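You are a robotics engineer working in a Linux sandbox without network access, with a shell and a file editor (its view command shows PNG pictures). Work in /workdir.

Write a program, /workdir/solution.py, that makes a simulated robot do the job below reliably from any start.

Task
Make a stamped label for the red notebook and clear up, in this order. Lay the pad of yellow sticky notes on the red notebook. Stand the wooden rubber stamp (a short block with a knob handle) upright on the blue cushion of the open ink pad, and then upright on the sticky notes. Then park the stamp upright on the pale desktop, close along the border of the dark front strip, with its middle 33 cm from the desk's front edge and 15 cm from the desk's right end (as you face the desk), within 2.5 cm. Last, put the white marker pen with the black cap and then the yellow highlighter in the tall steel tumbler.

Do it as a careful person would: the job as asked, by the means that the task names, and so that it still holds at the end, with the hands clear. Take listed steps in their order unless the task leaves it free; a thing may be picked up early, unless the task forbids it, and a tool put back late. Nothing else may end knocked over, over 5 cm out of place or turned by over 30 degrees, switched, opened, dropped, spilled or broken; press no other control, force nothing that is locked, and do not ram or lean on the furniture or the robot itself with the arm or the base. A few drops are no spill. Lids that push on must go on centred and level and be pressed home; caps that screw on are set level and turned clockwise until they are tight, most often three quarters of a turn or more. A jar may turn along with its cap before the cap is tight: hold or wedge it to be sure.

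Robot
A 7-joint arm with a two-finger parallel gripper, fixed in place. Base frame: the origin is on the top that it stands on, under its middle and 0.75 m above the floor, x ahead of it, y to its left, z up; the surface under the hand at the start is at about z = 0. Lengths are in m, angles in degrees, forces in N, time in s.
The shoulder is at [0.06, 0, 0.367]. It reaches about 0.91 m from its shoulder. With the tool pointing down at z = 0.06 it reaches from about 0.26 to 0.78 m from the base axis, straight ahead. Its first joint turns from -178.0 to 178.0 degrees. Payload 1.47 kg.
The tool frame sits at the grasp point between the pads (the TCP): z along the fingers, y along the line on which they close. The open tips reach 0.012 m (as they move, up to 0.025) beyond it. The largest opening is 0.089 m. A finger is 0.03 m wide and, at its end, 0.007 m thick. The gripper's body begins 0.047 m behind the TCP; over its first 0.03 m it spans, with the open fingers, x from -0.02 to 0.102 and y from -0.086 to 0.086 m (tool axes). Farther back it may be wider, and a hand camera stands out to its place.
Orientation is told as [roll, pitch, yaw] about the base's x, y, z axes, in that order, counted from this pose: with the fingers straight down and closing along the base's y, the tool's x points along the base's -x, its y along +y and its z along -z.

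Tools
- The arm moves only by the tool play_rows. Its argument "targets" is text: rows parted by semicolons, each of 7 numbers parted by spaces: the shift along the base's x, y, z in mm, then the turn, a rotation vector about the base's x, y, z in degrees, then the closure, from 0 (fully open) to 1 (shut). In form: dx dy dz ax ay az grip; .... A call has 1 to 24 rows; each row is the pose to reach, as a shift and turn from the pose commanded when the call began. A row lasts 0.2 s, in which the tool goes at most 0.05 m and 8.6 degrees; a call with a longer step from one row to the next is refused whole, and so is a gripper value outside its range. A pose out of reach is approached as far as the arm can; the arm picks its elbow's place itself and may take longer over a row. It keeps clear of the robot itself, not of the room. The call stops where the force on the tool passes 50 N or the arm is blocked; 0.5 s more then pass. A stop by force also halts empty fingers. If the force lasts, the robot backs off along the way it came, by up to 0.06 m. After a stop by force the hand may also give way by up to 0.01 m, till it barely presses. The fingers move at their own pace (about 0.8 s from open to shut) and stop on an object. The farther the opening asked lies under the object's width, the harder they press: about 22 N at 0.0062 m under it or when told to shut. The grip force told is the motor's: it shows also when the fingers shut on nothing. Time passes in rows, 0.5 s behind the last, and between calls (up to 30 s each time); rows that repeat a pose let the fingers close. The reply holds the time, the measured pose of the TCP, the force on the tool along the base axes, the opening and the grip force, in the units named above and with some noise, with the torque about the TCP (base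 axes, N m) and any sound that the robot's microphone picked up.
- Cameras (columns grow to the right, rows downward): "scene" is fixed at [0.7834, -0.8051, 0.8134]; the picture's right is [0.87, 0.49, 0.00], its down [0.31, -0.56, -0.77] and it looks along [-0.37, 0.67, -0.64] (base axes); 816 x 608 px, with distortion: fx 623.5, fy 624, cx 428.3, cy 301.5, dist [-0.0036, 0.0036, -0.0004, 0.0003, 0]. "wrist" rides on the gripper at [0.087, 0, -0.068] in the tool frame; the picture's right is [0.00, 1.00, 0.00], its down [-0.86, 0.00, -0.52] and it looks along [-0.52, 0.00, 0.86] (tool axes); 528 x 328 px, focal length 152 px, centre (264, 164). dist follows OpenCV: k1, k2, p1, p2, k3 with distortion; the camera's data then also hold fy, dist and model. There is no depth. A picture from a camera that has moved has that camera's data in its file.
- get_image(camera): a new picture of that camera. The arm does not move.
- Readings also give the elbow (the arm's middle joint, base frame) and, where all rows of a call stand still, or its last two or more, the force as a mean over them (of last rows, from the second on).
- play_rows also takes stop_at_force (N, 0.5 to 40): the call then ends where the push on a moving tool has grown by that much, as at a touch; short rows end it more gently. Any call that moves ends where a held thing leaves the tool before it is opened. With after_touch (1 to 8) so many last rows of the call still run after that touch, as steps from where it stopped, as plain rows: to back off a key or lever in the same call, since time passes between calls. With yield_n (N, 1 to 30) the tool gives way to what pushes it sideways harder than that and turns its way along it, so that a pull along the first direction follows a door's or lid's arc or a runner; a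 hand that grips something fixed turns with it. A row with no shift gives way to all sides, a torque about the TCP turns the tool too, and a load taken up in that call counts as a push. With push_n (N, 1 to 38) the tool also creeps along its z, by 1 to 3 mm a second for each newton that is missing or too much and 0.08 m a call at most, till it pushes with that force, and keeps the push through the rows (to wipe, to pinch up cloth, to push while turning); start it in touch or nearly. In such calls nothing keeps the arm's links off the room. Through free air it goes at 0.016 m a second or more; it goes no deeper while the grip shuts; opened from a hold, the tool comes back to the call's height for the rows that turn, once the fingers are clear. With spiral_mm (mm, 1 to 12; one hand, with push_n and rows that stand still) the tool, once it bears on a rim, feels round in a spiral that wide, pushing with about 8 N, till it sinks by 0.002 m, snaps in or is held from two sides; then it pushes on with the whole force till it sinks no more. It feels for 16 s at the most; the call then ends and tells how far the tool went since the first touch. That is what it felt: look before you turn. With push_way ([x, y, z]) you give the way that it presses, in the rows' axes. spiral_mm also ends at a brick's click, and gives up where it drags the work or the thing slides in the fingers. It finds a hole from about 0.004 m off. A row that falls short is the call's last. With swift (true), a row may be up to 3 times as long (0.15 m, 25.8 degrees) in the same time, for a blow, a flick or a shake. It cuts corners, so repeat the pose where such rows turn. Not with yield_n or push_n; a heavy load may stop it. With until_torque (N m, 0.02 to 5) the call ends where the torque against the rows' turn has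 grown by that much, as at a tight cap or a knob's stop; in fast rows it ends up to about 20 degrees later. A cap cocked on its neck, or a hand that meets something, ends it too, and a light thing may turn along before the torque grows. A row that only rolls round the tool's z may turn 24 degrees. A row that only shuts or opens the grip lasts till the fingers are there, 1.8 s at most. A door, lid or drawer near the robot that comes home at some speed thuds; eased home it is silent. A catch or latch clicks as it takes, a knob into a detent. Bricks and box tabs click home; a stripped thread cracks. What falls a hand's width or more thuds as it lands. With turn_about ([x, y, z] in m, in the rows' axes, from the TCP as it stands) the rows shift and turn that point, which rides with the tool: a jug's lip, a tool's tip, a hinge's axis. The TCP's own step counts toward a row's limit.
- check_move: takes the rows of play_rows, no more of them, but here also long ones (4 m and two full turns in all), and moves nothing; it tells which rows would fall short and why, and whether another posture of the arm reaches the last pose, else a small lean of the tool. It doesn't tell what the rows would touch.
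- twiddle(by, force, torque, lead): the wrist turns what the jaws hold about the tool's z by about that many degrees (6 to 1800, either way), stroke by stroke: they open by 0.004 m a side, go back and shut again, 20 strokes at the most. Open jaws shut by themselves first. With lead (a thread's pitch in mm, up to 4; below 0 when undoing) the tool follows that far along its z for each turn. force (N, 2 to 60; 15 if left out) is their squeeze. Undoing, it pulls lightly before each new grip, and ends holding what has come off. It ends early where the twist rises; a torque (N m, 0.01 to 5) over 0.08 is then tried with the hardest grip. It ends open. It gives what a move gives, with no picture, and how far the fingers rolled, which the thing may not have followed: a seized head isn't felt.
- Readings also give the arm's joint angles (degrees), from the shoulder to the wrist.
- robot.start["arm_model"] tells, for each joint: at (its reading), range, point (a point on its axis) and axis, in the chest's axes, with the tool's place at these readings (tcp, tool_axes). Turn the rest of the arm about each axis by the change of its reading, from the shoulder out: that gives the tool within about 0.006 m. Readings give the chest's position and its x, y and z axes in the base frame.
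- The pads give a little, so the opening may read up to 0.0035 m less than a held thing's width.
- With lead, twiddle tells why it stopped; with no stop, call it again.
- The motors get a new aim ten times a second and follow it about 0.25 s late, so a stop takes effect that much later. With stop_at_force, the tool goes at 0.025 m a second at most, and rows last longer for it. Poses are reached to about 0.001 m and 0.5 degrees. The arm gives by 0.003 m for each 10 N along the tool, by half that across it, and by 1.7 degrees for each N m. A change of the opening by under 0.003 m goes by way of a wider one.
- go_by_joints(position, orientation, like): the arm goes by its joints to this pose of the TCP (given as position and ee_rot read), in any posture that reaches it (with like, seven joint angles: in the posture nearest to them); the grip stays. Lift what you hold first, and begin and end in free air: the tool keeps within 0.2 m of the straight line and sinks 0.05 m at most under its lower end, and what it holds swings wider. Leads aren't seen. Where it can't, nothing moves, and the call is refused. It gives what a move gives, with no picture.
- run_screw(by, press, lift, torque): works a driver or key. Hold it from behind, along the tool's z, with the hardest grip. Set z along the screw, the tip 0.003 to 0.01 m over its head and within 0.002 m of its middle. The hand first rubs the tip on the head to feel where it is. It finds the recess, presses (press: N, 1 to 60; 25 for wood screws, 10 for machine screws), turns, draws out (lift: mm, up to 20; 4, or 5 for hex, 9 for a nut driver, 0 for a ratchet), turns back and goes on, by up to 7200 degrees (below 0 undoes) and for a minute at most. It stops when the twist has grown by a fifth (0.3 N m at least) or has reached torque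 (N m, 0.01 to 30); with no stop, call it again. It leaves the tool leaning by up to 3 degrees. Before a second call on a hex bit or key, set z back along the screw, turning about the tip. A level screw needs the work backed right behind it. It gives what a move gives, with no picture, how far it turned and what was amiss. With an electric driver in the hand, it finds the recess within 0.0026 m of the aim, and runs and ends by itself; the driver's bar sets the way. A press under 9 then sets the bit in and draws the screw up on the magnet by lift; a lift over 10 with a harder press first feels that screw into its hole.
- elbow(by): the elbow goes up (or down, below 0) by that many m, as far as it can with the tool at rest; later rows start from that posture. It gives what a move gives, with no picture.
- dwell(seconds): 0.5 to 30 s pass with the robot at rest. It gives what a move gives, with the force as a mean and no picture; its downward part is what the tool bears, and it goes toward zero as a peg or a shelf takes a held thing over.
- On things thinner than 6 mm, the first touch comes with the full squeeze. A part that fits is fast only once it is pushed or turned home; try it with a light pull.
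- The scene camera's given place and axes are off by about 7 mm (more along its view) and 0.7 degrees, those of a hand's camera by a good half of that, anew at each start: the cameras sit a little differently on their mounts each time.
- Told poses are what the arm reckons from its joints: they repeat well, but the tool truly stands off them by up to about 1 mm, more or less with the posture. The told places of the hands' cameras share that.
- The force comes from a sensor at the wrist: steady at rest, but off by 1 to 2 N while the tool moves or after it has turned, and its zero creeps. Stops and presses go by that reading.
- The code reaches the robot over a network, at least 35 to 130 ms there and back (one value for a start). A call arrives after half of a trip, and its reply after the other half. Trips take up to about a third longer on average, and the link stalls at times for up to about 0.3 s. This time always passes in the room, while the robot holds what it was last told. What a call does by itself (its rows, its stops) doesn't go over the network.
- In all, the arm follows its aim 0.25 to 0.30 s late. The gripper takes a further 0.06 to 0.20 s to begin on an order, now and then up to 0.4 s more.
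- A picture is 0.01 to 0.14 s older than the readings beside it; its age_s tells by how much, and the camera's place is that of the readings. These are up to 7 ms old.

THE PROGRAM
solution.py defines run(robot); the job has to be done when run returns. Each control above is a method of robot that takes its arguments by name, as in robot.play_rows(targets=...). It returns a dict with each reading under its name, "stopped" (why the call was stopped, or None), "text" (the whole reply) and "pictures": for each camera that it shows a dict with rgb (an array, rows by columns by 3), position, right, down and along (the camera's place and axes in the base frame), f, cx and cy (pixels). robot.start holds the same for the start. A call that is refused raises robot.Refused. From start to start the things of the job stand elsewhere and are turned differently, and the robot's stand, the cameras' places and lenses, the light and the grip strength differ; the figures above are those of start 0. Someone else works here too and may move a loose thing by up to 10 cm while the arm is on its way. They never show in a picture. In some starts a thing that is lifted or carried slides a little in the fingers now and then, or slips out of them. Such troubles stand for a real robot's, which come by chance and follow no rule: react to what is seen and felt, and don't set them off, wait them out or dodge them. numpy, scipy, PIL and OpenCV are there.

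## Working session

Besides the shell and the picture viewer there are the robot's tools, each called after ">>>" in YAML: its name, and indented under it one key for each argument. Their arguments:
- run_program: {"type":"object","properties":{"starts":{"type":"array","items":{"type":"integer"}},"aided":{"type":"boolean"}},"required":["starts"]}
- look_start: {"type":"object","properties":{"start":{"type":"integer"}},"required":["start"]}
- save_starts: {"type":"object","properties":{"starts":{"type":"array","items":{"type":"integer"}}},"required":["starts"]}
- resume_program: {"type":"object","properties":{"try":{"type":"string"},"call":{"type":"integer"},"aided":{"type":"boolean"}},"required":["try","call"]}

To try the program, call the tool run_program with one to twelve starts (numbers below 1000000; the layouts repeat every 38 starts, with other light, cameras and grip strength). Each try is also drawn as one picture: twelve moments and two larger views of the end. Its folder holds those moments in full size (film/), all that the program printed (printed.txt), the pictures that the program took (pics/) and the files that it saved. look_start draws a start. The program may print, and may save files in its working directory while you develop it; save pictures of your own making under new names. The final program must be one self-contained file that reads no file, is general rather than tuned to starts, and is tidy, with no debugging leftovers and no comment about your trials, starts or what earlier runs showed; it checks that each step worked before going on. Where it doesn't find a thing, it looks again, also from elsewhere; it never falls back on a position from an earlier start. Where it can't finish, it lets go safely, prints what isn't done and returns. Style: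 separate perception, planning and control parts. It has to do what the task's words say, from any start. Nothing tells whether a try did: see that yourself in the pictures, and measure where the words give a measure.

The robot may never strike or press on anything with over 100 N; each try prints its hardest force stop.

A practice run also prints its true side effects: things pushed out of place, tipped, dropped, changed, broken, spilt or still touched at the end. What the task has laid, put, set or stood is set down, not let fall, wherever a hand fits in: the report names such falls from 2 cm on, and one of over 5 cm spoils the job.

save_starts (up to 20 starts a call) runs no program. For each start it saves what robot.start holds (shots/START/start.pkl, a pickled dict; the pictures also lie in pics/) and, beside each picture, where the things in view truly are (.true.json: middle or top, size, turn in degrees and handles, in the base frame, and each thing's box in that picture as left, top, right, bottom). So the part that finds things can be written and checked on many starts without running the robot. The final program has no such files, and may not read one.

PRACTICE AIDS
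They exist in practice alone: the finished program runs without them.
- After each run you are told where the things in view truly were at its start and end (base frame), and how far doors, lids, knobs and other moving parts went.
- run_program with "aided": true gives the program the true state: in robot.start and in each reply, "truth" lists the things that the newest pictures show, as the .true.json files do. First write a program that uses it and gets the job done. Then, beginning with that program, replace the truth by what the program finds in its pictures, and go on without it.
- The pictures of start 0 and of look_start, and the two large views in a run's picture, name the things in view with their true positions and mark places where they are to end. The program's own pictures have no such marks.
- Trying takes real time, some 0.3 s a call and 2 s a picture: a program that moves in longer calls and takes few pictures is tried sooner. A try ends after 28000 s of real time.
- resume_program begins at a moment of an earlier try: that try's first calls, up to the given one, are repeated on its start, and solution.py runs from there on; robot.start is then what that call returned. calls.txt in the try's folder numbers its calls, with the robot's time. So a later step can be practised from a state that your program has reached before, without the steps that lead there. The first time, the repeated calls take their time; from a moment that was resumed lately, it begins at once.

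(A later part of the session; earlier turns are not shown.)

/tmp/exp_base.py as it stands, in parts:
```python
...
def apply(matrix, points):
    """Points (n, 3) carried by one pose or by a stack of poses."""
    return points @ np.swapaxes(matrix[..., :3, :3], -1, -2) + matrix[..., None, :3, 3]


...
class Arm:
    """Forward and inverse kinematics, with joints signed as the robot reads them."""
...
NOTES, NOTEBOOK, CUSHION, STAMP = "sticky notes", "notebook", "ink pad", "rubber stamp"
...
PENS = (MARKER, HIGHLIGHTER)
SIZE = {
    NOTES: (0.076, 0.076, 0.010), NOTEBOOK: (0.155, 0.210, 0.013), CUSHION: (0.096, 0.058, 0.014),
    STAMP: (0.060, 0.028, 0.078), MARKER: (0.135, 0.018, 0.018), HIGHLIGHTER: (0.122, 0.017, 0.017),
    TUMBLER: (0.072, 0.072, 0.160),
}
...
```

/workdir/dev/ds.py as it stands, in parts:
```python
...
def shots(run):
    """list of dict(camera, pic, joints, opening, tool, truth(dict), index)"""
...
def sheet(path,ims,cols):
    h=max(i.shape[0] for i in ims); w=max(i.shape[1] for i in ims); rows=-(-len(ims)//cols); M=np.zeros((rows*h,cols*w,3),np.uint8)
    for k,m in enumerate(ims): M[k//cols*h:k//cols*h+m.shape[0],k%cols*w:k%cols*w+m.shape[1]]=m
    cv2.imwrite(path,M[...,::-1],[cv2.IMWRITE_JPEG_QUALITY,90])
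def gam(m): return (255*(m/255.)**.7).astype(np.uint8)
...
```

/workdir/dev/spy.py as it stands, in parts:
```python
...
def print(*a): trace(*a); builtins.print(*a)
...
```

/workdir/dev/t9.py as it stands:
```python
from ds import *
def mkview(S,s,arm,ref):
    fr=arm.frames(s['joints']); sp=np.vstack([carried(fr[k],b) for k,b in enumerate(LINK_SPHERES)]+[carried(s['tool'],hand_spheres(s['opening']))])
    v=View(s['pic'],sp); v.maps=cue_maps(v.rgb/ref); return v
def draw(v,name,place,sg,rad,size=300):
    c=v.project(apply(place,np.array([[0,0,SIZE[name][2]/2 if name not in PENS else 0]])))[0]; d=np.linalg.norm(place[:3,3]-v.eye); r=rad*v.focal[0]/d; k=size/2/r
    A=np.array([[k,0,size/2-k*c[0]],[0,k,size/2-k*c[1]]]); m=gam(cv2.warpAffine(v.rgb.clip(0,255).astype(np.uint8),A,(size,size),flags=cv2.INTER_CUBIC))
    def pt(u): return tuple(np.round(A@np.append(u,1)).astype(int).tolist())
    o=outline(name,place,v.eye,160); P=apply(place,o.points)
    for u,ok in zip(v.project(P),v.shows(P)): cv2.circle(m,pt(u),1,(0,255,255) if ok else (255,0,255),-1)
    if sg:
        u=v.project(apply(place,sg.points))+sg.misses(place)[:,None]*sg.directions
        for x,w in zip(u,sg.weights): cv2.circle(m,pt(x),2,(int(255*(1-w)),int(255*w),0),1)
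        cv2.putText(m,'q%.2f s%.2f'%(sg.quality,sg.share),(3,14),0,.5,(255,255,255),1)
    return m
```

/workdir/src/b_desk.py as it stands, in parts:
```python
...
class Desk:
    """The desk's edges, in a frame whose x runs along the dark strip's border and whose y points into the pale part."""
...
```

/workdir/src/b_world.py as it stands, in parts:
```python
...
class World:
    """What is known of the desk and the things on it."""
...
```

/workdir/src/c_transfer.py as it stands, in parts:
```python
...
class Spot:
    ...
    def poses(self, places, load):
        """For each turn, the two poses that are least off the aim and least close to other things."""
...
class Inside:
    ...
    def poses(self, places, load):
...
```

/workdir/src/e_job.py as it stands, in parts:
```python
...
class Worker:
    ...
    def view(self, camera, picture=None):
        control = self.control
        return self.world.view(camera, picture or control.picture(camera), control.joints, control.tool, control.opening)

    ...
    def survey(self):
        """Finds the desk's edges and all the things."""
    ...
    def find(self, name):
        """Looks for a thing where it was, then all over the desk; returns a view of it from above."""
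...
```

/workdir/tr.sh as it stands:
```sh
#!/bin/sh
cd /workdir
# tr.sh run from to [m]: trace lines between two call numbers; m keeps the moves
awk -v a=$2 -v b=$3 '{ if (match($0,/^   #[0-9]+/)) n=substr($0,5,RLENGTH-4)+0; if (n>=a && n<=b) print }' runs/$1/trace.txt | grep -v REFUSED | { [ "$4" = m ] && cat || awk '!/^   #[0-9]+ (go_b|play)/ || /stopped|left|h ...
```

```bash
cd /workdir; export OMP_NUM_THREADS=1 OPENBLAS_NUM_THREADS=1; ./tr.sh 025_start112 0 50; cat dev/st.py; cat dev/spy.py
```

```text
survey 38s notebo e[1,-37,0] y176/-3 t1/0 | sticky e[-3,-39,0] y24/115 t0/0 | ink pa e[-1,-33,0] y98/98 t0/None | highli e[-9,-24,-1] y59/59 t0/0 | rubber e[-3,-39,0] y43/45 t
desk 45.5 border -0.082 front -0.314 end 0.947
STEP sticky notes notebook 210
find sticky notes
adopt sticky notes e[-6,1,0] y26/115 t0/0
#12 look w 0.2s sticky e[-6,1,0] y26/115 t0/0
#14 look w 0.2s sticky e[-6,2,0] y25/115 t0/0
approach sticky notes
#17 look w 0.1s sticky e[-5,2,0] y25/115 t0/0
grasp sticky notes
#20 look w 0.2s sticky e[-4,2,0] y25/115 t0/0
#23 look w 0.2s sticky e[-3,-1,-2] y26/115 t1/0
bring 
#27 look ws 1.2s notebo e[2,-40,0] y175/-3 t1/0 | sticky e[1,3,-2] y-94/-4 t0/1
#30 play t70.3 p[501,103,37] F[0.1,0.1,0.5] g76.0/28 q[23,46,5,106,-43,63,154] stopped in row 11
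let_go 
adopt notebook e[5,1,-1] y176/-3 t0/0
#33 look w 0.3s sticky e[1,2,0] y-95/-5 t0/0
Trouble: the sticky notes isn't where it should be.
withdraw 
find sticky notes
adopt marker pen e[2,-3,0] y-13/-13 t0/0
#35 look w 0.7s sticky e[0,0,0] y-95/-5 t0/0
approach sticky notes
#37 look w 0.2s sticky e[0,0,0] y-95/-5 t0/0
grasp sticky notes
#40 look w 0.2s sticky e[1,0,0] y-95/-5 t0/0
#43 look w 0.3s sticky e[0,1,0] y-95/-5 t1/0
bring 
adopt notebook e[2,-39,-1] y176/-3 t0/0
#46 look ws 1.1s notebo e[2,-39,-1] y176/-3 t0/0 | sticky e[0,2,0] y-93/-4 t1/1
#49 look ws 1.0s notebo e[2,-38,0] y177/-3 t0/0 | sticky e[0,1,0] y-94/-4 t1/0
from ds import *
from t9 import draw
_c={}
def state(run,n):
    if run not in _c: _c.clear(); _c[run]=shots(run),pickle.load(open(f'/workdir/runs/{run}/states.pkl','rb'))
    (S,sh),st=_c[run]; d=pickle.loads(st[n]); W=World(Arm(S)); W.filter.__dict__.update(d['filter']); W.desk=Desk(None); W.desk.__dict__.update(d['desk'])
    W.pale,W.stowed,W.handled=d['pale'],d['stowed'],d['handled']
    W.taking_tool,W.taken_from=d.get('tt'),d.get('tf')
    if W.held and W.taking_tool is None: W.taking_tool=[s for s in sh if s['grip']<10 and s['index']<n][-1]['tool']; W.taken_from=W.taking_tool@W.in_hand
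    ss=[s for s in sh if n-d['n']<s['index']<=n]
    return W,[W.view(s['camera'],s['pic'],s['joints'],s['tool'],s['opening']) for s in ss],d['sought'],ss[-1]['truth']
def looks(run): return sorted(pickle.load(open(f'/workdir/runs/{run}/states.pkl','rb')))
def md(m): return 'q%.2f w%.2f m%.2f '%(m.quality,m.worth,m.merit)+' '.join('%s:%.2f/%.2f'%(s.view.source[0],s.quality,s.worth) for s in m.sightings)
def explain(run,n,name,rad=.1):
    W,vs,sought,T=state(run,n); place=W.filter.place(name,vs[0].tool); ims=[]
    us=[W._fit([v],name,place) for v in vs]; r=W._search(vs,name,place)
    print('usual',[md(m) for m in us]); print('rival',md(r),'appeal %.2f'%W._appeal(r),'gap %.3f %.2f'%pose_gap(r.place,place), T[name].get('centre'),r.place[:3,3])
    for v,m in zip(vs,us):
        ims.append(draw(v,name,m.place,m.sightings[0] if m.sightings else None,rad,400))
        sg=[s for s in r.sightings if s.view is v]; ims.append(draw(v,name,r.place,sg[0] if sg else None,rad,400))
    sheet('/tmp/ex.jpg',ims,4); return W,vs
if __name__=='__main__': explain(sys.argv[1],int(sys.argv[2]),[n for n in SIZE if n.startswith(sys.argv[3])][0],*map(float,sys.argv[4:]))


import builtins, time as _time, pickle as _pickle, traceback as _tb
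_trace=open('trace.txt','w')
def trace(*a): builtins.print(*a,file=_trace,flush=True)
def print(*a): trace(*a); builtins.print(*a)
class Spy:
    """Development only: logs the calls."""
    def __init__(s, robot):
        s._r = robot; s.start = robot.start; s.Refused = robot.Refused; s.log = []; s.truth = {}; s.watch=None; s.last=robot.start; s.now={}
        s._truth(robot.start); s.log.append(('start', {}, robot.start)); s.n=0
    def _truth(s, r):
        for t in r.get('truth') or []:
            n=t['name']+(' body' if t['name']=='ink pad' and 'centre' in t else ''); o=s.truth.get(n)
            if o and n in SIZE and n!=s.watch:
                a,b=np.array(o.get('centre') or o['top']),np.array(t.get('centre') or t['top'])
                if np.abs(a-b).max()>.004: print('   MOVED',n,a,o['yaw'],'->',b,t['yaw'])
            s.truth[n] = t
    def __getattr__(s, name):
        f = getattr(s._r, name)
        def call(**kw):
            try: r = f(**kw); s.n+=1
            except s.Refused as e:
                trace('   REFUSED', name, str(e)[:40], np.round(kw.get('position',0),3).tolist()); raise
            s._truth(r); s.log.append((name, kw, r))
            if 'position' in r:
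                s.last=r
                std={'stopped','text','time_s','position','ee_rot','force','wrist_torque','finger_gap','grasp_force','joint angles','elbow','chest position','chest axes','truth','pictures',"joints allow a turn about the tool's z of"}
                x = {k:v for k,v in r.items() if k not in std and k!='mean force' and not k.startswith('stopped')}
                dq = ' dq%.0f'%np.abs(np.array(kw['like'])-r['joint angles']).max() if 'like' in kw else ''
                trace('   #%d %s t%.1f p%s F%s g%.1f/%.0f q%s%s %s %s' % (s.n,name[:4], r['time_s'], np.round(np.array(r['position'])*1000).astype(int).tolist(), r['force'], r['finger_gap']*1000, r['grasp_force'], np.round(r['joint angles']).astype(int).tolist(), dq, (r['stopped'] or '')[:60], x or ''))
            return r
        return call
def _err(spy,W,n,tool):
    t=spy.truth.get(n)
    if n not in W.filter.poses: return 'NONE'
    p=W.filter.place(n,tool); c=apply(p,np.array([[0,0,0 if n in PENS else SIZE[n][2]*(1 if n==CUSHION else .5)]]))[0]
    if not t: return '@%s y%.0f t%.0f'%(np.round(1000*c).astype(int).tolist(),np.degrees(yaw_of(p)),np.degrees(np.arcsin(abs(p[2,0])) if n in PENS else np.arccos(min(1,p[2,2]))))
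    return 'e%s y%.0f/%.0f t%.0f/%s'%(np.round(1000*(c-(t.get('centre') or t['top']))).astype(int).tolist(),np.degrees(yaw_of(p)),t['yaw'],np.degrees(np.arcsin(abs(p[2,0])) if n in PENS else np.arccos(min(1,p[2,2]))),t.get('tilt'))
def _wrap(cls,name,after=None,before=None):
    f=getattr(cls,name)
    def g(self,*a,**k):
        if before: before(self,*a,**k)
        t=_time.process_time(); r=f(self,*a,**k)
        if after: after(self,r,_time.process_time()-t,*a,**k)
        return r
    setattr(cls,name,g)
_run=run
def run(robot):
    spy=Spy(robot); t0=_time.time()
    _wrap(World,'observe',lambda W,r,dt,views,sought=():trace('   #%d look %s %.1fs seen %s |'%(spy.n,''.join(v.source[0] for v in views),dt,''.join(sorted(n[:2] if n!=TUMBLER else 'tu' for n in r))),
        ' | '.join('%s%s %s'%(n[:6],'' if n in r else ' UNSEEN',_err(spy,W,n,views[0].tool)) for n in {*sought,W.held}-{None})))
    states={}
    def keep(W,views,sought=()):
        if len(views)<3: states[spy.n]=_pickle.dumps(dict(filter=W.filter.__dict__,desk=W.desk.__dict__,pale=W.pale,stowed=W.stowed,handled=W.handled,sought=sought,n=len(views),tt=W.taking_tool,tf=W.taken_from))
    _wrap(World,'observe',before=keep)
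    _wrap(World,'survey',lambda W,r,dt,views:trace('   survey %.0fs'%dt,' | '.join(n[:6]+' '+_err(spy,W,n,None) for n in W.ORDER)))
    _wrap(World,'_adopt',lambda W,r,dt,views,n,p:trace('      adopt',n,_err(spy,W,n,views[0].tool)) if len(views)<3 else None)
    _wrap(Desk,'measure',lambda d,r,dt,v:trace('   desk %.1f border %.3f front %.3f end %.3f'%(np.degrees(yaw_of(d.frame)),d.frame[:3,3]@d.frame[:3,1],d.front,d.end+d.frame[:3,3]@d.frame[:3,0])))
    def step(J,action,name,goal): spy.watch=name; trace('STEP',name,goal.base,'%.0f'%(_time.time()-t0))
    _wrap(Job,'attempt',before=step)
    for m in ('find','approach','grasp','bring','put_back','pull_nearer','let_go','withdraw'):
        _wrap(Worker,m,before=lambda J,*a,m=m:trace(' '+m,a[0] if a and isinstance(a[0],str) else ''))
    global changed_share
    cs=changed_share
    def changed_share(a,b): r=cs(a,b); trace('   changed %.3f'%r); return r
    try: _run(spy)
    except Exception: print(_tb.format_exc()[-900:])
    finally:
        _pickle.dump(spy.log, open('log.pkl', 'wb')); _pickle.dump(states,open('states.pkl','wb')); trace('cpu %.0f wall %.0f'%(_time.process_time(),_time.time()-t0))
```

View /workdir/runs/025_start112/film.png

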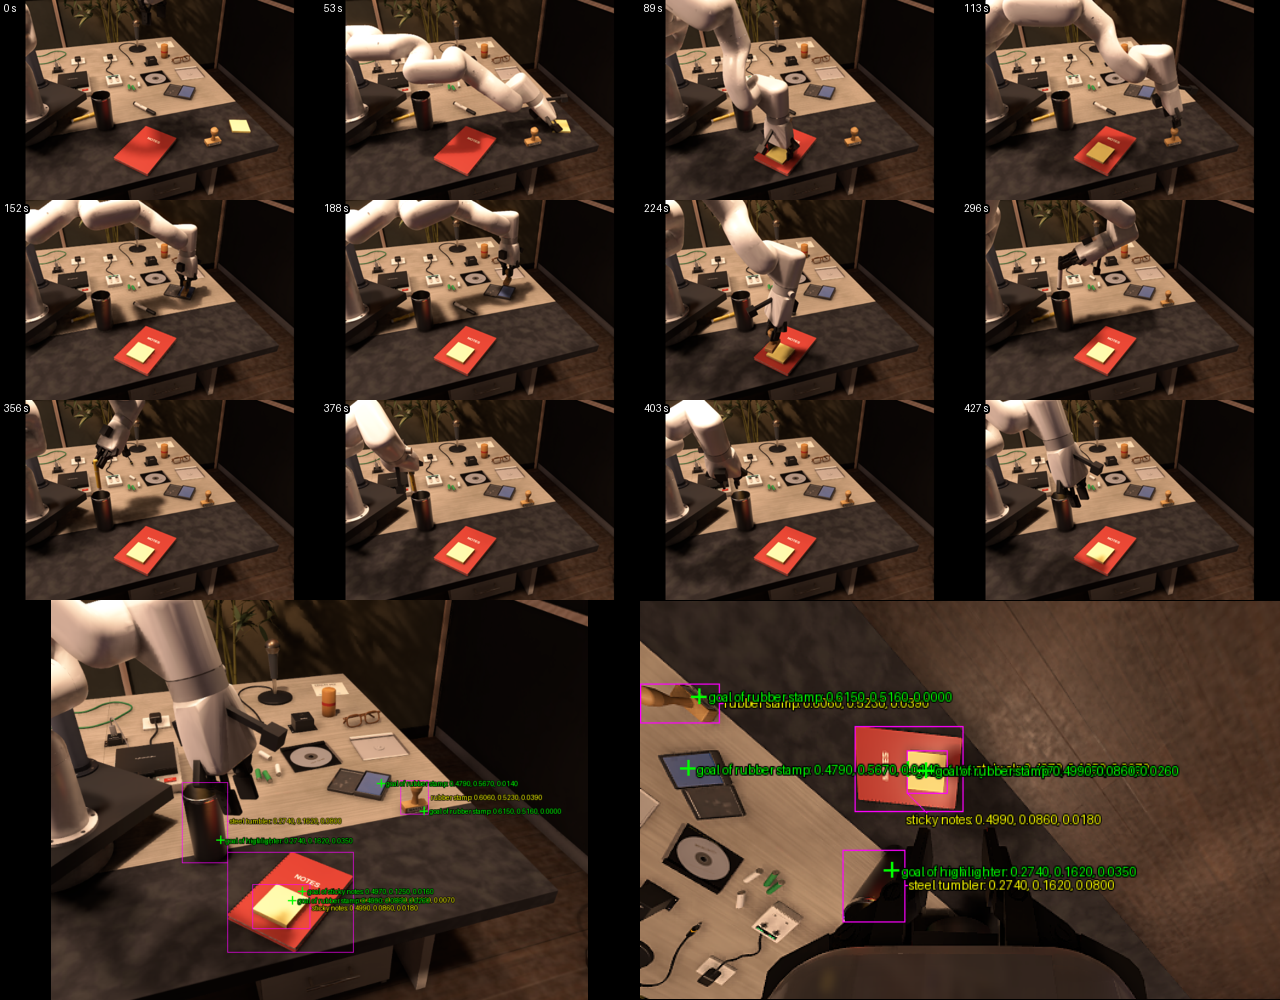

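```bash
cd /workdir/dev; export OMP_NUM_THREADS=1 OPENBLAS_NUM_THREADS=1; cat ds.py; cat lib.py | head -60; cat rg.py; python3 rg.py cmp base new | tail -30; head -12 ../runs/025_start112/trace.txt | cut -c1-400
```

```text
from lib import *
import glob
def shots(run):
    """list of dict(camera, pic, joints, opening, tool, truth(dict), index)"""
    L=pickle.load(open(f'/workdir/runs/{run}/log.pkl','rb')); out=[]; T={}; last=None
    for i,(n,kw,r) in enumerate(L):
        if 'position' in r: last=r
        now={}
        for t in r.get('truth') or []:
            k=t['name']+(' body' if t['name']=='ink pad' and 'centre' in t else ''); now[k]=t
        T={**T,**now}
        for cam,p in (r.get('pictures') or {}).items():
            R=Rotation.from_euler('xyz',last['ee_rot'],degrees=True).as_matrix()@np.diag([-1.,1,-1])
            out.append(dict(camera=cam,pic=p,joints=deg(last['joint angles']),opening=last['finger_gap'],grip=last['grasp_force'],tool=pose(last['position'],R),truth=T,now=now,index=i))
    return L[0][2],out
RUNS=sorted(os.path.basename(os.path.dirname(p)) for p in glob.glob('/workdir/runs/01[01]*/log.pkl')+glob.glob('/workdir/runs/009*/log.pkl'))
def proj(c,P):
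    d=np.asarray(P,float)-c['position']; x=d@c['right']; y=d@c['down']; z=d@c['along']
    return np.stack([c['f']*x/z+c['cx'],c.get('fy',c['f'])*y/z+c['cy']],-1)
def sheet(path,ims,cols):
    h=max(i.shape[0] for i in ims); w=max(i.shape[1] for i in ims); rows=-(-len(ims)//cols); M=np.zeros((rows*h,cols*w,3),np.uint8)
    for k,m in enumerate(ims): M[k//cols*h:k//cols*h+m.shape[0],k%cols*w:k%cols*w+m.shape[1]]=m
    cv2.imwrite(path,M[...,::-1],[cv2.IMWRITE_JPEG_QUALITY,90])
def gam(m): return (255*(m/255.)**.7).astype(np.uint8)
def crop(p,centre,radius,size=160):
    c=proj(p,centre); d=(np.asarray(centre)-p['position'])@p['along']; r=radius*p['f']/d
    if d<=0: return np.zeros((size,size,3),np.uint8)
    k=size/2/r; A=np.array([[k,0,size/2-k*c[0]],[0,k,size/2-k*c[1]]])
    return gam(cv2.warpAffine(p['rgb'],A,(size,size),flags=cv2.INTER_CUBIC))
import pickle, json, time, sys, os
_g = globals()
for _f in ('a_head','b_percept','b_desk','b_world','c_plan','c_transfer','d_control','e_job'):
    _p=f'/workdir/src/{_f}.py'
    if os.path.exists(_p): exec(compile(open(_p).read(), _p, 'exec'), _g)
np.set_printoptions(precision=3, suppress=True, linewidth=200)
def start(s): return pickle.load(open(f'/workdir/shots/{s}/start.pkl','rb'))
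def truth(s):
    T={}
    for c in ('scene','wrist'):
        for t in json.load(open(f'/workdir/shots/{s}/pics/000_{c}.true.json'))['things']: T.setdefault(t['name'],t)
    return T
def true_places(T):
    o={}
    for n,t in T.items():
        if n in SIZE:
            c=np.array(t.get('centre') or t['top'])
            z=c[2] if n in PENS else (0 if n==CUSHION else t['foot_top_z'][0])
            o[n]=level_pose(c[0],c[1],z,deg(t['yaw']))
    return o
def world0(S,T):
    arm=Arm(S); W=World(arm); d=W.desk=Desk.__new__(Desk); f=turn(Z,deg(T[STAMP]['yaw'])); d.frame=f@pose(-.077*Y); d.front=-.322
    w=T.get('desk right wing'); d.end=.85+(np.array(w['top'])@f[:3,0] if w else .05)
    W.filter.poses.update(true_places(T)); return arm,W
"""Regression over the looks of logged runs: rg.py TAG [held] [prefixes]; compare: rg.py cmp A B"""
import sys
from st import *
from multiprocessing import Pool
def one(a):
    run,held=a; out={}
    try: ns=looks(run)
    except Exception: return out
    for n in ns:
        try: W,vs,sought,T=state(run,n)
        except Exception as e: continue
        if not vs or (held and not W.held): continue
        seen=W.observe(vs,sought)
        for name in {*sought,W.held}-{None}:
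            if name not in T or name not in W.filter.poses: continue
            p=W.filter.place(name,vs[0].tool); c=apply(p,np.array([[0,0,0 if name in PENS else SIZE[name][2]*(1 if name==CUSHION else .5)]]))[0]
            e=1000*np.linalg.norm(c-(T[name].get('centre') or T[name]['top']))
            if e<400: out[run,n,name]=(e,name in seen,name==W.held)
    return out
if __name__=='__main__':
    if sys.argv[1]=='cmp':
        A,B=(pickle.load(open('/tmp/rg_%s.pkl'%t,'rb')) for t in sys.argv[2:4]); K=sorted(set(A)&set(B))
        for name in SIZE:
            for h in (False,True):
                k=[x for x in K if x[2]==name and A[x][2]==h]
                if k: print('%-13s held=%d n=%d'%(name,h,len(k)),' | '.join('med %.1f p90 %.1f >6: %d unseen %d'%(np.median([R[x][0] for x in k]),np.percentile([R[x][0] for x in k],90),sum(R[x][0]>6 for x in k),sum(not R[x][1] for x in k)) for R in (A,B)))
        for x in K:
            if abs(A[x][0]-B[x][0])>4 or A[x][1]!=B[x][1] or (B[x][2] and B[x][0]>7 and B[x][1]): print(x[0],x[1],x[2][:6],'H' if A[x][2] else '','%.0f%s -> %.0f%s'%(A[x][0],'' if A[x][1] else 'u',B[x][0],'' if B[x][1] else 'u'))
    else:
        held='held' in sys.argv; pre=[a for a in sys.argv[2:] if a!='held'] or ['015','016','017','018','024']
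        runs=[os.path.basename(os.path.dirname(p)) for q in pre for p in sorted(glob.glob('/workdir/runs/%s*/states.pkl'%q))]
        R={}
        for o in Pool(2).imap_unordered(one,[(r,held) for r in runs]): R.update(o)
        pickle.dump(R,open('/tmp/rg_%s.pkl'%sys.argv[1],'wb')); print(len(R))
sticky notes  held=0 n=196 med 1.4 p90 2.7 >6: 1 unseen 1 | med 1.4 p90 2.7 >6: 1 unseen 1
sticky notes  held=1 n=65 med 1.3 p90 2.8 >6: 1 unseen 1 | med 1.3 p90 2.8 >6: 1 unseen 1
notebook      held=0 n=31 med 4.0 p90 5.1 >6: 1 unseen 0 | med 4.0 p90 5.1 >6: 1 unseen 0
ink pad       held=0 n=31 med 1.1 p90 1.8 >6: 0 unseen 0 | med 1.1 p90 1.8 >6: 0 unseen 0
rubber stamp  held=0 n=535 med 1.7 p90 5.8 >6: 48 unseen 6 | med 1.7 p90 5.8 >6: 48 unseen 6
rubber stamp  held=1 n=174 med 1.9 p90 3.5 >6: 4 unseen 1 | med 1.9 p90 3.5 >6: 4 unseen 1
marker pen    held=0 n=88 med 1.6 p90 2.4 >6: 0 unseen 0 | med 1.6 p90 2.4 >6: 0 unseen 0
marker pen    held=1 n=67 med 2.0 p90 2.9 >6: 0 unseen 0 | med 2.0 p90 2.9 >6: 0 unseen 0
highlighter   held=0 n=94 med 1.7 p90 2.5 >6: 3 unseen 0 | med 1.7 p90 2.5 >6: 3 unseen 0
highlighter   held=1 n=63 med 2.5 p90 5.0 >6: 4 unseen 1 | med 2.5 p90 4.4 >6: 2 unseen 1
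steel tumbler held=0 n=185 med 1.4 p90 2.2 >6: 0 unseen 0 | med 1.4 p90 2.2 >6: 0 unseen 0
017_start15 94 rubber H 8 -> 8
017_start19 209 highli H 8 -> 8
024_start99 134 highli H 21 -> 2
024_start99 137 highli H 22 -> 2
   #1 play t1.7 p[470, 255, 466] F[-0.2, 0.0, 0.0] g9.2/0 q[26, 1, 6, 93, 0, 86, -148]  
   #2 go_b t4.8 p[324, 327, 300] F[0.4, 0.6, -2.5] g9.2/0 q[51, -18, 0, 144, 0, 38, -50] dq0  
   #5 go_b t7.0 p[480, 7, 300] F[0.0, 1.2, -3.5] g9.2/0 q[2, -17, 0, 144, 0, 38, 1] dq1  
   #8 go_b t9.7 p[624, 379, 240] F[0.3, 1.2, -3.5] g9.2/0 q[33, 31, 1, 99, -1, 25, 0] dq1  
   survey 38s notebo e[1, -37, 0] y176/-3 t1/0 | sticky e[-3, -39, 0] y24/115 t0/0 | ink pa e[-1, -33, 0] y98/98 t0/None | highli e[-9, -24, -1] y59/59 t0/0 | rubber e[-3, -39, 0] y43/45 t0/0 | steel  e[-4, -30, 0] y-4/-132 t0/0 | marker e[-4, -29, 0] y-14/-13 t0/0
   desk 45.5 border -0.082 front -0.314 end 0.947
STEP sticky notes notebook 210
 find sticky notes
   #11 go_b t42.0 p[738, 364, 112] F[0.5, 1.2, -3.4] g9.2/0 q[28, 62, 0, 68, 0, 26, 0] dq0  
      adopt sticky notes e[-6, 1, 0] y26/115 t0/0
   #12 look w 0.2s seen st | sticky e[-6, 1, 0] y26/115 t0/0
   #13 go_b t44.2 p[738, 401, 112] F[0.4, 1.2, -3.4] g9.2/0 q[31, 66, 0, 59, 0, 30, 0] dq0  
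```

```bash
cd /workdir; cat src/b_desk.py
```

```text
def strongest_edge(views, frame, span, offsets, turns, tint, focus=0.3):
    """The line on the desktop, near a frame's x axis, across which the log colour grows most by a tint.

    Returns the line's frame and the mean growth towards its y. What is nearer than focus counts most.
    """
    grid = np.dstack([*np.meshgrid(np.linspace(*span, 60), offsets), np.zeros((len(offsets), 60))])
    sums, counts = np.zeros((2, len(turns), len(offsets) - 4))
    for (k, angle), view in itertools.product(enumerate(turns), views):
        points = apply(frame @ turn(Z, angle), grid)
        shades = view.colours(points) @ tint
        steps = np.clip(shades[4:] - shades[:-4], -1, 1)
        weights = np.isfinite(steps) / (focus ** 2 + dot(points - view.eye, points - view.eye)[2:-2]) ** 2
        sums[k] += (weights * np.nan_to_num(steps)).sum(1)
        counts[k] += weights.sum(1)
    scores = ndimage.gaussian_filter1d(sums / (counts + 0.5 * counts.max() + 1e-9), 1.0)
    k, j = np.unravel_index(scores.argmax(), scores.shape)
    return frame @ turn(Z, turns[k]) @ pose(offsets[j + 2] * Y), sums[k, j] / (counts[k, j] + 1e-9)


class Desk:
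    """The desk's edges, in a frame whose x runs along the dark strip's border and whose y points into the pale part."""

    BRIGHTER, GREYER = np.full(3, 1 / 3), np.array([-3.0, 0, 3.0])
    PARKING_FROM_FRONT, PARKING_FROM_END = 0.33, 0.15
    FREE_DEPTH, CLUTTER_HEIGHT = 0.26, 0.05

    def __init__(self, frame):
        self.frame, self.front, self.end = frame, -self.PARKING_FROM_FRONT, np.inf

    @classmethod
    def find(cls, views):
        """The desk with its border placed roughly, or None if the views don't show it."""
        frame, growth = strongest_edge(
            views, pose(), (0.15, 0.85), np.arange(-0.32, 0.32, 0.01), deg(np.arange(-180, 180, 2)), cls.BRIGHTER, 3)
        return cls(frame) if growth > 0.4 else None

    def measure(self, views):
        """Finds the border, the right end and the front edge exactly; tells whether the end was seen."""
        def crosswise(x):
            return self.frame @ level_pose(x, 0, 0, np.pi / 2)

        middle = 0.6
        border = strongest_edge(views, self.frame @ pose(middle * X), (-0.35, 0.3), np.arange(-0.04, 0.04, 0.0015),
                                deg(np.arange(-3, 3.1, 0.25)), self.BRIGHTER)[0]
        self.frame = border @ pose(-middle * X)
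        end = strongest_edge(views, crosswise(0.9), (0.01, 0.45), np.arange(-0.4, 0.4, 0.005), [0], self.BRIGHTER)[0]
        end, end_growth = strongest_edge(views, end, (0.01, 0.3), np.arange(-0.02, 0.02, 0.0015), [0], self.BRIGHTER)
        front, front_growth = strongest_edge(
            views, self.frame, (0.15, 0.85), np.arange(-0.37, -0.28, 0.004), [0], self.GREYER)
        if end_growth > 0.2:
            self.end = self.local(end[:3, 3])[0]
        if front_growth > 0.1:
            self.front = self.local(front[:3, 3])[1]
        return end_growth > 0.2

    def local(self, points):
        return (points - self.frame[:3, 3]) @ self.frame[:3, :3]

    def pale(self, views):
        """The pale top's colour in some views of one camera."""
        band = np.dstack([*np.meshgrid(np.linspace(0.15, 0.85, 60), np.linspace(0.03, 0.2, 12)), np.zeros((12, 60))])
        colours = np.vstack([view.colours(apply(self.frame, band)).reshape(-1, 3) for view in views])
        colours = colours[np.isfinite(colours[:, 0])]
        if len(colours) < 30:
            return np.percentile(views[0].rgb, 80, (0, 1)).astype(np.float32)
        brightness = colours.mean(1)
        low, high = np.percentile(brightness, (45, 85))
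        return np.exp(np.median(colours[(brightness >= low) & (brightness <= high)], 0)) - 6

    def inset(self, points):
        """How far points lie inside the front edge and the right end."""
        local = self.local(points)
        return np.minimum(local[..., 1] - self.front, self.end - local[..., 0])

    def clutter(self, free_points):
        """The back of the desk, where other people's things lie, as an obstacle; it begins well behind some points."""
        depth = max([self.FREE_DEPTH] + [self.local(point)[1] + 0.06 for point in free_points])
        return Prism(self.frame @ pose((depth + 0.5) * Y), (2, 0.5), 0, 0, self.CLUTTER_HEIGHT)

    def parking(self):
        """Where the stamp is to stand: at the given measures, and wholly on the pale top."""
        if np.isinf(self.end):
            raise Trouble("the desk's right end isn't to be seen")
        depth = np.clip(self.front + self.PARKING_FROM_FRONT, SIZE[STAMP][1] / 2 + 0.003, 0.024)
        return self.frame @ pose((self.end - self.PARKING_FROM_END, depth, 0))
```

```bash
cd /workdir/dev; export OMP_NUM_THREADS=1 OPENBLAS_NUM_THREADS=1; cat > sv.py <<'EOF'
"""Replay the survey of a logged run verbosely: sv.py RUN"""
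from st import *
def err(W,T,n):
    p=W.filter.poses[n]; c=apply(p,np.array([[0,0,0 if n in PENS else SIZE[n][2]*(1 if n==CUSHION else .5)]]))[0]
    return np.round(1000*(c-(T[n].get('centre') or T[n]['top']))).astype(int).tolist() if n in T else None
def cam(W): return ' '.join('%s %s %s'%(k[0],np.round(1000*W.filter.poses[k][:3,3]).astype(int).tolist(),np.round(Rotation.from_matrix(W.filter.poses[k][:3,:3]).as_rotvec(degrees=True),1).tolist()) for k in('wrist','scene'))
def replay(run,verbose=True):
    S,sh=shots(run); W=World(Arm(S)); first=[s for s in sh if s['index']<=10]
    vs=[W.view(s['camera'],s['pic'],s['joints'],s['tool'],s['opening']) for s in first]; T=first[-1]['truth']
    W.desk=Desk.find(vs[:2]) or Desk.find(vs[:4])
    if verbose:
        up=W.filter.update
        def update(name,s):
            r=up(name,s); print('  %-13s v%d %s q%.2f w%.2f %s'%(name,vs.index(s.view),s.view.source[0],s.quality,s.worth,'ok ' if r else 'REJ'),err(W,T,name),cam(W)); return r
        W.filter.update=update
    W.survey(vs)
    return W,vs,T
if __name__=='__main__':
    W,vs,T=replay(sys.argv[1]); sheet('/tmp/ex.jpg',[gam(cv2.resize(v.rgb,(408,280))) for v in vs],4)
EOF
python3 sv.py 025_start112
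```

```text
  notebook      v0 s q0.94 w1.00 ok  [1, -36, 0] w [0, 0, 0] [0.0, 0.0, 0.0] s [0, 6, 4] [-0.6, 0.0, -0.1]
  notebook      v3 s q0.96 w1.00 ok  [4, -40, 0] w [0, 0, 0] [0.0, 0.0, 0.0] s [0, 8, 6] [-0.7, 0.1, -0.1]
  notebook      v5 s q0.96 w1.00 ok  [5, -42, 0] w [0, 0, 0] [0.0, 0.0, 0.0] s [0, 9, 7] [-0.7, 0.1, -0.1]
  notebook      v7 s q0.94 w1.00 ok  [5, -42, 0] w [0, 0, 0] [0.0, 0.0, 0.0] s [0, 10, 7] [-0.7, 0.1, -0.1]
  notebook      v4 w q0.47 w0.78 ok  [-1, -45, 0] w [0, -1, 0] [0.1, 0.0, -0.0] s [-4, 10, 8] [-0.7, -0.2, -0.2]
  notebook      v1 w q0.45 w0.54 ok  [2, -44, 0] w [-1, -3, 0] [0.2, -0.0, 0.0] s [-2, 10, 7] [-0.7, -0.1, -0.2]
  notebook      v2 w q0.53 w0.25 ok  [0, -43, -1] w [0, -1, -7] [0.1, 0.1, 0.2] s [-2, 9, 8] [-0.7, -0.1, -0.2]
  notebook      v6 w q0.68 w0.17 ok  [0, -43, -1] w [0, -1, -7] [0.1, 0.1, 0.2] s [-2, 10, 8] [-0.7, -0.1, -0.2]
  sticky notes  v0 s q0.85 w1.00 ok  [-11, -47, 0] w [0, -1, -7] [0.1, 0.1, 0.2] s [-2, 9, 7] [-0.7, -0.1, -0.2]
  sticky notes  v3 s q0.85 w1.00 ok  [-11, -46, 0] w [0, -1, -7] [0.1, 0.1, 0.2] s [-2, 9, 6] [-0.7, -0.1, -0.2]
  sticky notes  v5 s q0.85 w1.00 ok  [-10, -46, 0] w [0, -1, -7] [0.1, 0.1, 0.2] s [-2, 8, 4] [-0.7, -0.1, -0.2]
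  sticky notes  v7 s q0.86 w1.00 ok  [-10, -46, 0] w [0, -1, -7] [0.1, 0.1, 0.2] s [-1, 8, 3] [-0.7, -0.1, -0.1]
  ink pad       v0 s q0.79 w1.00 ok  [-4, -48, 0] w [0, 0, -7] [0.1, 0.1, 0.2] s [0, 9, 0] [-0.6, -0.1, -0.1]
  ink pad       v3 s q0.79 w1.00 ok  [-5, -47, 0] w [0, 0, -7] [0.1, 0.1, 0.2] s [0, 9, -2] [-0.6, -0.2, -0.0]
  ink pad       v5 s q0.79 w1.00 ok  [-5, -46, 0] w [0, 0, -7] [0.1, 0.1, 0.2] s [1, 9, -3] [-0.5, -0.2, 0.0]
  ink pad       v7 s q0.80 w1.00 ok  [-5, -45, 0] w [0, 0, -7] [0.1, 0.1, 0.2] s [1, 10, -4] [-0.5, -0.2, 0.0]
  highlighter   v0 s q0.72 w1.00 ok  [-8, -36, -1] w [0, 0, -7] [0.1, 0.1, 0.2] s [1, 10, -4] [-0.5, -0.2, 0.0]
  highlighter   v3 s q0.81 w1.00 ok  [-7, -37, -1] w [0, 0, -7] [0.1, 0.1, 0.2] s [1, 10, -4] [-0.5, -0.2, 0.0]
  highlighter   v5 s q0.72 w1.00 ok  [-8, -37, -1] w [0, 0, -7] [0.1, 0.1, 0.2] s [1, 10, -4] [-0.5, -0.2, 0.0]
  highlighter   v7 s q0.77 w1.00 ok  [-8, -37, -1] w [0, 0, -7] [0.1, 0.1, 0.2] s [1, 10, -4] [-0.5, -0.2, 0.0]
  highlighter   v2 w q0.48 w0.59 ok  [-13, -31, -1] w [1, 2, -6] [0.4, 0.0, 0.2] s [1, 10, -7] [-0.3, -0.1, 0.3]
  rubber stamp  v0 s q0.84 w1.00 ok  [-5, -41, 0] w [1, 2, -6] [0.4, 0.1, 0.2] s [1, 11, -6] [-0.3, -0.1, 0.3]
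  rubber stamp  v3 s q0.83 w1.00 ok  [-6, -41, 0] w [0, 2, -6] [0.4, 0.1, 0.2] s [1, 12, -6] [-0.2, -0.1, 0.3]
  rubber stamp  v5 s q0.82 w1.00 ok  [-6, -41, 0] w [0, 3, -6] [0.4, 0.1, 0.2] s [0, 13, -5] [-0.2, -0.1, 0.3]
  rubber stamp  v7 s q0.81 w1.00 ok  [-6, -41, 0] w [0, 3, -6] [0.4, 0.1, 0.2] s [0, 15, -4] [-0.1, -0.1, 0.3]
  steel tumbler v0 s q0.78 w1.00 ok  [-7, -33, 0] w [0, 3, -6] [0.4, 0.1, 0.2] s [0, 14, -5] [-0.1, -0.0, 0.2]
  steel tumbler v3 s q0.78 w1.00 ok  [-6, -34, 0] w [0, 3, -5] [0.4, 0.1, 0.2] s [-1, 15, -4] [-0.1, 0.0, 0.2]
  steel tumbler v5 s q0.63 w1.00 ok  [-7, -34, 0] w [0, 3, -6] [0.4, 0.1, 0.2] s [-1, 15, -5] [-0.1, 0.0, 0.2]
  steel tumbler v7 s q0.79 w1.00 ok  [-7, -34, 0] w [0, 3, -6] [0.4, 0.1, 0.2] s [-2, 15, -5] [-0.1, 0.0, 0.2]
  steel tumbler v2 w q0.53 w0.38 ok  [-6, -33, 0] w [-3, 2, -7] [0.4, 0.3, 0.2] s [-1, 15, -3] [-0.1, 0.1, 0.2]
  steel tumbler v4 w q0.48 w0.25 ok  [-6, -31, 0] w [-3, 2, -6] [0.4, 0.4, 0.2] s [-2, 14, -3] [-0.1, 0.1, 0.3]
  marker pen    v0 s q0.86 w1.00 ok  [-7, -31, 0] w [-3, 2, -6] [0.4, 0.4, 0.3] s [-2, 14, -2] [-0.1, 0.2, 0.3]
  marker pen    v3 s q0.82 w1.00 ok  [-7, -31, 0] w [-3, 2, -6] [0.4, 0.4, 0.3] s [-3, 13, -2] [-0.1, 0.2, 0.3]
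  marker pen    v5 s q0.82 w1.00 ok  [-7, -31, 0] w [-3, 2, -6] [0.4, 0.4, 0.3] s [-3, 13, -2] [-0.1, 0.2, 0.2]
  marker pen    v7 s q0.85 w1.00 ok  [-6, -31, 0] w [-3, 2, -5] [0.5, 0.4, 0.3] s [-3, 12, -1] [-0.2, 0.2, 0.2]
  notebook      v0 s q0.93 w1.00 ok  [5, -43, 0] w [-3, 2, -5] [0.5, 0.4, 0.3] s [-4, 16, 2] [-0.4, 0.3, 0.0]
  sticky notes  v0 s q0.87 w1.00 ok  [-5, -43, 0] w [-3, 2, -5] [0.5, 0.4, 0.3] s [-3, 14, 0] [-0.3, 0.3, 0.1]
  ink pad       v0 s q0.81 w1.00 ok  [-4, -35, 0] w [-3, 2, -5] [0.5, 0.4, 0.3] s [-3, 15, 0] [-0.1, 0.3, 0.1]
  rubber stamp  v0 s q0.84 w1.00 ok  [-6, -37, 0] w [-3, 2, -5] [0.5, 0.4, 0.3] s [-3, 15, 0] [0.0, 0.3, 0.1]
  steel tumbler v0 s q0.87 w1.00 ok  [-7, -28, 0] w [-3, 2, -5] [0.5, 0.4, 0.3] s [-4, 14, -3] [0.0, 0.3, 0.1]
  marker pen    v0 s q0.86 w1.00 ok  [-7, -30, 0] w [-3, 2, -5] [0.5, 0.4, 0.3] s [-4, 13, -2] [-0.1, 0.3, 0.0]
  notebook      v3 s q0.94 w1.00 ok  [0, -36, 0] w [-3, 2, -5] [0.5, 0.4, 0.3] s [-4, 12, -1] [-0.2, 0.3, 0.1]
  sticky notes  v3 s q0.86 w1.00 ok  [-6, -37, 0] w [-3, 2, -5] [0.5, 0.4, 0.3] s [-4, 12, -2] [-0.2, 0.3, 0.1]
  ink pad       v3 s q0.82 w1.00 ok  [-5, -34, 0] w [-3, 2, -5] [0.5, 0.4, 0.3] s [-4, 13, -2] [-0.1, 0.3, 0.1]
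  rubber stamp  v3 s q0.84 w1.00 ok  [-6, -36, 0] w [-3, 2, -5] [0.5, 0.4, 0.3] s [-4, 14, -1] [-0.0, 0.3, 0.1]
  steel tumbler v3 s q0.80 w1.00 ok  [-4, -31, 0] w [-3, 2, -5] [0.5, 0.4, 0.3] s [-4, 14, -1] [-0.0, 0.3, 0.1]
  marker pen    v3 s q0.83 w1.00 ok  [-6, -30, 0] w [-3, 2, -5] [0.5, 0.4, 0.3] s [-4, 14, -1] [-0.1, 0.3, 0.1]
  notebook      v5 s q0.93 w1.00 ok  [0, -37, 0] w [-3, 2, -5] [0.5, 0.4, 0.3] s [-4, 13, -1] [-0.1, 0.3, 0.1]
  sticky notes  v5 s q0.86 w1.00 ok  [-6, -37, 0] w [-3, 2, -5] [0.5, 0.4, 0.3] s [-4, 13, -1] [-0.1, 0.3, 0.1]
  ink pad       v5 s q0.81 w1.00 ok  [-5, -35, 0] w [-3, 2, -5] [0.5, 0.4, 0.3] s [-4, 14, -1] [-0.1, 0.3, 0.1]
  rubber stamp  v5 s q0.84 w1.00 ok  [-5, -37, 0] w [-3, 2, -5] [0.5, 0.4, 0.3] s [-4, 14, -1] [-0.0, 0.3, 0.1]
  steel tumbler v5 s q0.62 w1.00 ok  [-5, -31, 0] w [-3, 2, -5] [0.5, 0.4, 0.3] s [-4, 14, -1] [-0.1, 0.3, 0.1]
  marker pen    v5 s q0.82 w1.00 ok  [-6, -31, 0] w [-3, 2, -5] [0.5, 0.4, 0.3] s [-4, 13, -1] [-0.1, 0.3, 0.1]
  notebook      v7 s q0.92 w1.00 ok  [0, -36, 0] w [-3, 2, -5] [0.5, 0.4, 0.3] s [-4, 13, -1] [-0.1, 0.3, 0.1]
  sticky notes  v7 s q0.88 w1.00 ok  [-6, -37, 0] w [-3, 2, -5] [0.5, 0.4, 0.3] s [-4, 13, -1] [-0.1, 0.3, 0.1]
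  ink pad       v7 s q0.81 w1.00 ok  [-5, -35, 0] w [-3, 2, -5] [0.5, 0.4, 0.3] s [-4, 14, -1] [-0.1, 0.3, 0.1]
  rubber stamp  v7 s q0.83 w1.00 ok  [-6, -37, 0] w [-3, 2, -5] [0.5, 0.4, 0.3] s [-4, 15, 0] [-0.0, 0.3, 0.1]
  steel tumbler v7 s q0.83 w1.00 ok  [-5, -31, 0] w [-3, 2, -5] [0.5, 0.4, 0.3] s [-4, 15, -1] [-0.0, 0.3, 0.1]
  marker pen    v7 s q0.87 w1.00 ok  [-6, -30, 0] w [-3, 2, -5] [0.5, 0.4, 0.3] s [-4, 14, -1] [-0.0, 0.3, 0.1]
  highlighter   v0 s q0.84 w0.82 ok  [-9, -27, -1] w [-3, 2, -5] [0.5, 0.4, 0.3] s [-4, 14, -1] [-0.0, 0.3, 0.1]
  highlighter   v3 s q0.91 w0.82 ok  [-8, -27, -1] w [-3, 2, -5] [0.5, 0.4, 0.3] s [-4, 14, -1] [-0.0, 0.3, 0.1]
  highlighter   v5 s q0.83 w0.82 ok  [-8, -27, -1] w [-3, 2, -5] [0.5, 0.4, 0.3] s [-4, 14, -1] [-0.0, 0.3, 0.1]
  highlighter   v7 s q0.89 w0.82 ok  [-8, -27, -1] w [-3, 2, -5] [0.5, 0.4, 0.3] s [-4, 14, -1] [-0.0, 0.3, 0.1]
  notebook      v4 w q0.48 w0.75 ok  [-1, -38, 0] w [-4, 2, -5] [0.5, 0.4, 0.3] s [-4, 15, -2] [-0.0, 0.2, -0.0]
  highlighter   v2 w q0.51 w0.62 ok  [-13, -31, -1] w [-3, 5, -4] [0.3, 0.4, 0.3] s [-5, 14, 0] [0.0, 0.0, -0.1]
  notebook      v1 w q0.46 w0.53 ok  [0, -36, 0] w [-1, 4, -5] [0.7, 0.4, 0.3] s [-3, 16, -2] [0.1, 0.2, 0.1]
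  ink pad       v4 w q0.48 w0.46 ok  [-1, -36, 0] w [0, 2, -5] [0.6, 0.5, -0.1] s [-7, 16, -4] [0.0, 0.5, 0.2]
  steel tumbler v2 w q0.47 w0.42 ok  [-3, -30, 0] w [-3, 3, -4] [0.7, 0.5, 0.0] s [-7, 16, -3] [0.0, 0.6, 0.3]
  steel tumbler v4 w q0.49 w0.31 ok  [-4, -31, 0] w [-5, 3, -5] [0.6, 0.6, 0.1] s [-8, 16, -4] [0.0, 0.6, 0.3]
  notebook      v6 w q0.98 w0.13 ok  [1, -37, 0] w [-5, 3, -5] [0.6, 0.6, 0.1] s [-8, 16, -4] [0.0, 0.6, 0.3]
  notebook      v0 s q0.92 w1.00 ok  [7, -43, 0] w [-5, 3, -5] [0.6, 0.6, 0.1] s [-8, 20, -1] [-0.2, 0.7, 0.2]
  sticky notes  v0 s q0.86 w1.00 ok  [-2, -44, 0] w [-5, 3, -5] [0.6, 0.6, 0.1] s [-8, 18, -2] [-0.1, 0.6, 0.3]
  ink pad       v0 s q0.82 w1.00 ok  [0, -35, 0] w [-5, 3, -5] [0.6, 0.6, 0.1] s [-8, 19, -2] [0.1, 0.6, 0.2]
  rubber stamp  v0 s q0.83 w1.00 ok  [-3, -38, 0] w [-5, 3, -5] [0.6, 0.6, 0.1] s [-8, 19, -3] [0.2, 0.6, 0.2]
  steel tumbler v0 s q0.88 w1.00 ok  [-6, -28, 0] w [-5, 3, -5] [0.6, 0.6, 0.1] s [-8, 17, -5] [0.2, 0.6, 0.3]
  marker pen    v0 s q0.86 w1.00 ok  [-4, -29, 0] w [-5, 3, -5] [0.6, 0.6, 0.1] s [-8, 17, -5] [0.1, 0.6, 0.2]
  notebook      v3 s q0.94 w1.00 ok  [2, -37, 0] w [-5, 3, -5] [0.6, 0.6, 0.1] s [-8, 16, -4] [-0.0, 0.6, 0.2]
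  sticky notes  v3 s q0.87 w1.00 ok  [-2, -39, 0] w [-5, 3, -5] [0.6, 0.6, 0.1] s [-8, 16, -4] [-0.0, 0.6, 0.3]
  ink pad       v3 s q0.82 w1.00 ok  [-1, -34, 0] w [-5, 3, -5] [0.6, 0.6, 0.1] s [-8, 17, -4] [0.1, 0.6, 0.2]
  rubber stamp  v3 s q0.84 w1.00 ok  [-3, -38, 0] w [-5, 3, -5] [0.6, 0.6, 0.1] s [-8, 17, -4] [0.1, 0.6, 0.2]
  steel tumbler v3 s q0.81 w1.00 ok  [-3, -30, 0] w [-5, 3, -5] [0.6, 0.6, 0.1] s [-8, 17, -4] [0.1, 0.6, 0.2]
  marker pen    v3 s q0.82 w1.00 ok  [-4, -29, 0] w [-5, 3, -5] [0.6, 0.6, 0.1] s [-8, 17, -4] [0.1, 0.6, 0.2]
  notebook      v5 s q0.93 w1.00 ok  [2, -37, 0] w [-5, 3, -5] [0.6, 0.6, 0.1] s [-8, 17, -4] [0.0, 0.6, 0.3]
  sticky notes  v5 s q0.86 w1.00 ok  [-2, -39, 0] w [-5, 3, -5] [0.6, 0.6, 0.1] s [-8, 16, -4] [0.0, 0.6, 0.3]
  ink pad       v5 s q0.83 w1.00 ok  [-1, -34, 0] w [-5, 3, -5] [0.6, 0.6, 0.1] s [-8, 17, -4] [0.1, 0.6, 0.2]
  rubber stamp  v5 s q0.84 w1.00 ok  [-3, -38, 0] w [-5, 3, -5] [0.6, 0.6, 0.1] s [-8, 18, -4] [0.1, 0.6, 0.2]
  steel tumbler v5 s q0.64 w1.00 ok  [-3, -30, 0] w [-5, 3, -5] [0.6, 0.6, 0.1] s [-8, 18, -4] [0.1, 0.6, 0.2]
  marker pen    v5 s q0.84 w1.00 ok  [-3, -30, 0] w [-5, 3, -5] [0.6, 0.6, 0.1] s [-8, 17, -3] [0.1, 0.6, 0.2]
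  notebook      v7 s q0.92 w1.00 ok  [2, -37, 0] w [-5, 3, -5] [0.6, 0.6, 0.1] s [-8, 17, -3] [0.1, 0.6, 0.2]
  sticky notes  v7 s q0.89 w1.00 ok  [-3, -39, 0] w [-5, 3, -5] [0.6, 0.6, 0.1] s [-8, 17, -3] [0.1, 0.6, 0.2]
  ink pad       v7 s q0.82 w1.00 ok  [-1, -34, 0] w [-5, 3, -5] [0.6, 0.6, 0.1] s [-8, 18, -3] [0.1, 0.6, 0.2]
  rubber stamp  v7 s q0.83 w1.00 ok  [-3, -38, 0] w [-5, 3, -5] [0.6, 0.6, 0.1] s [-8, 19, -3] [0.2, 0.6, 0.2]
  steel tumbler v7 s q0.85 w1.00 ok  [-3, -30, 0] w [-5, 3, -5] [0.6, 0.6, 0.1] s [-8, 18, -3] [0.1, 0.6, 0.2]
  marker pen    v7 s q0.84 w1.00 ok  [-3, -30, 0] w [-5, 3, -5] [0.6, 0.6, 0.1] s [-8, 18, -3] [0.1, 0.6, 0.2]
  highlighter   v3 s q0.92 w0.84 ok  [-6, -26, -1] w [-5, 3, -5] [0.6, 0.6, 0.1] s [-8, 18, -3] [0.1, 0.6, 0.2]
  highlighter   v0 s q0.84 w0.82 ok  [-6, -26, -1] w [-5, 3, -5] [0.6, 0.6, 0.1] s [-8, 18, -3] [0.1, 0.6, 0.2]
  highlighter   v5 s q0.84 w0.82 ok  [-7, -26, -1] w [-5, 3, -5] [0.6, 0.6, 0.1] s [-8, 18, -3] [0.1, 0.6, 0.2]
  highlighter   v7 s q0.89 w0.82 ok  [-7, -26, -1] w [-5, 3, -5] [0.6, 0.6, 0.1] s [-8, 18, -3] [0.1, 0.6, 0.2]
  notebook      v4 w q0.48 w0.75 ok  [0, -39, 0] w [-5, 3, -4] [0.6, 0.6, 0.3] s [-7, 19, -4] [0.1, 0.4, 0.0]
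  highlighter   v2 w q0.52 w0.64 ok  [-13, -29, -1] w [-5, 5, -5] [0.4, 0.5, 0.3] s [-8, 17, -1] [0.2, 0.2, -0.1]
  notebook      v1 w q0.46 w0.53 ok  [0, -36, 0] w [-3, 5, -5] [0.8, 0.5, 0.3] s [-5, 19, -3] [0.2, 0.4, 0.1]
  ink pad       v4 w q0.47 w0.46 ok  [-2, -34, 0] w [-2, 3, -6] [0.7, 0.6, -0.1] s [-9, 19, -5] [0.2, 0.6, 0.2]
  steel tumbler v2 w q0.47 w0.43 ok  [-3, -30, 0] w [-5, 3, -5] [0.7, 0.6, 0.0] s [-9, 19, -4] [0.2, 0.7, 0.3]
  steel tumbler v4 w q0.52 w0.31 ok  [-4, -30, 0] w [-6, 3, -5] [0.7, 0.7, 0.0] s [-10, 19, -4] [0.2, 0.7, 0.3]
  notebook      v6 w q0.93 w0.14 ok  [1, -37, 0] w [-6, 3, -5] [0.7, 0.7, 0.0] s [-10, 19, -4] [0.2, 0.7, 0.3]
```

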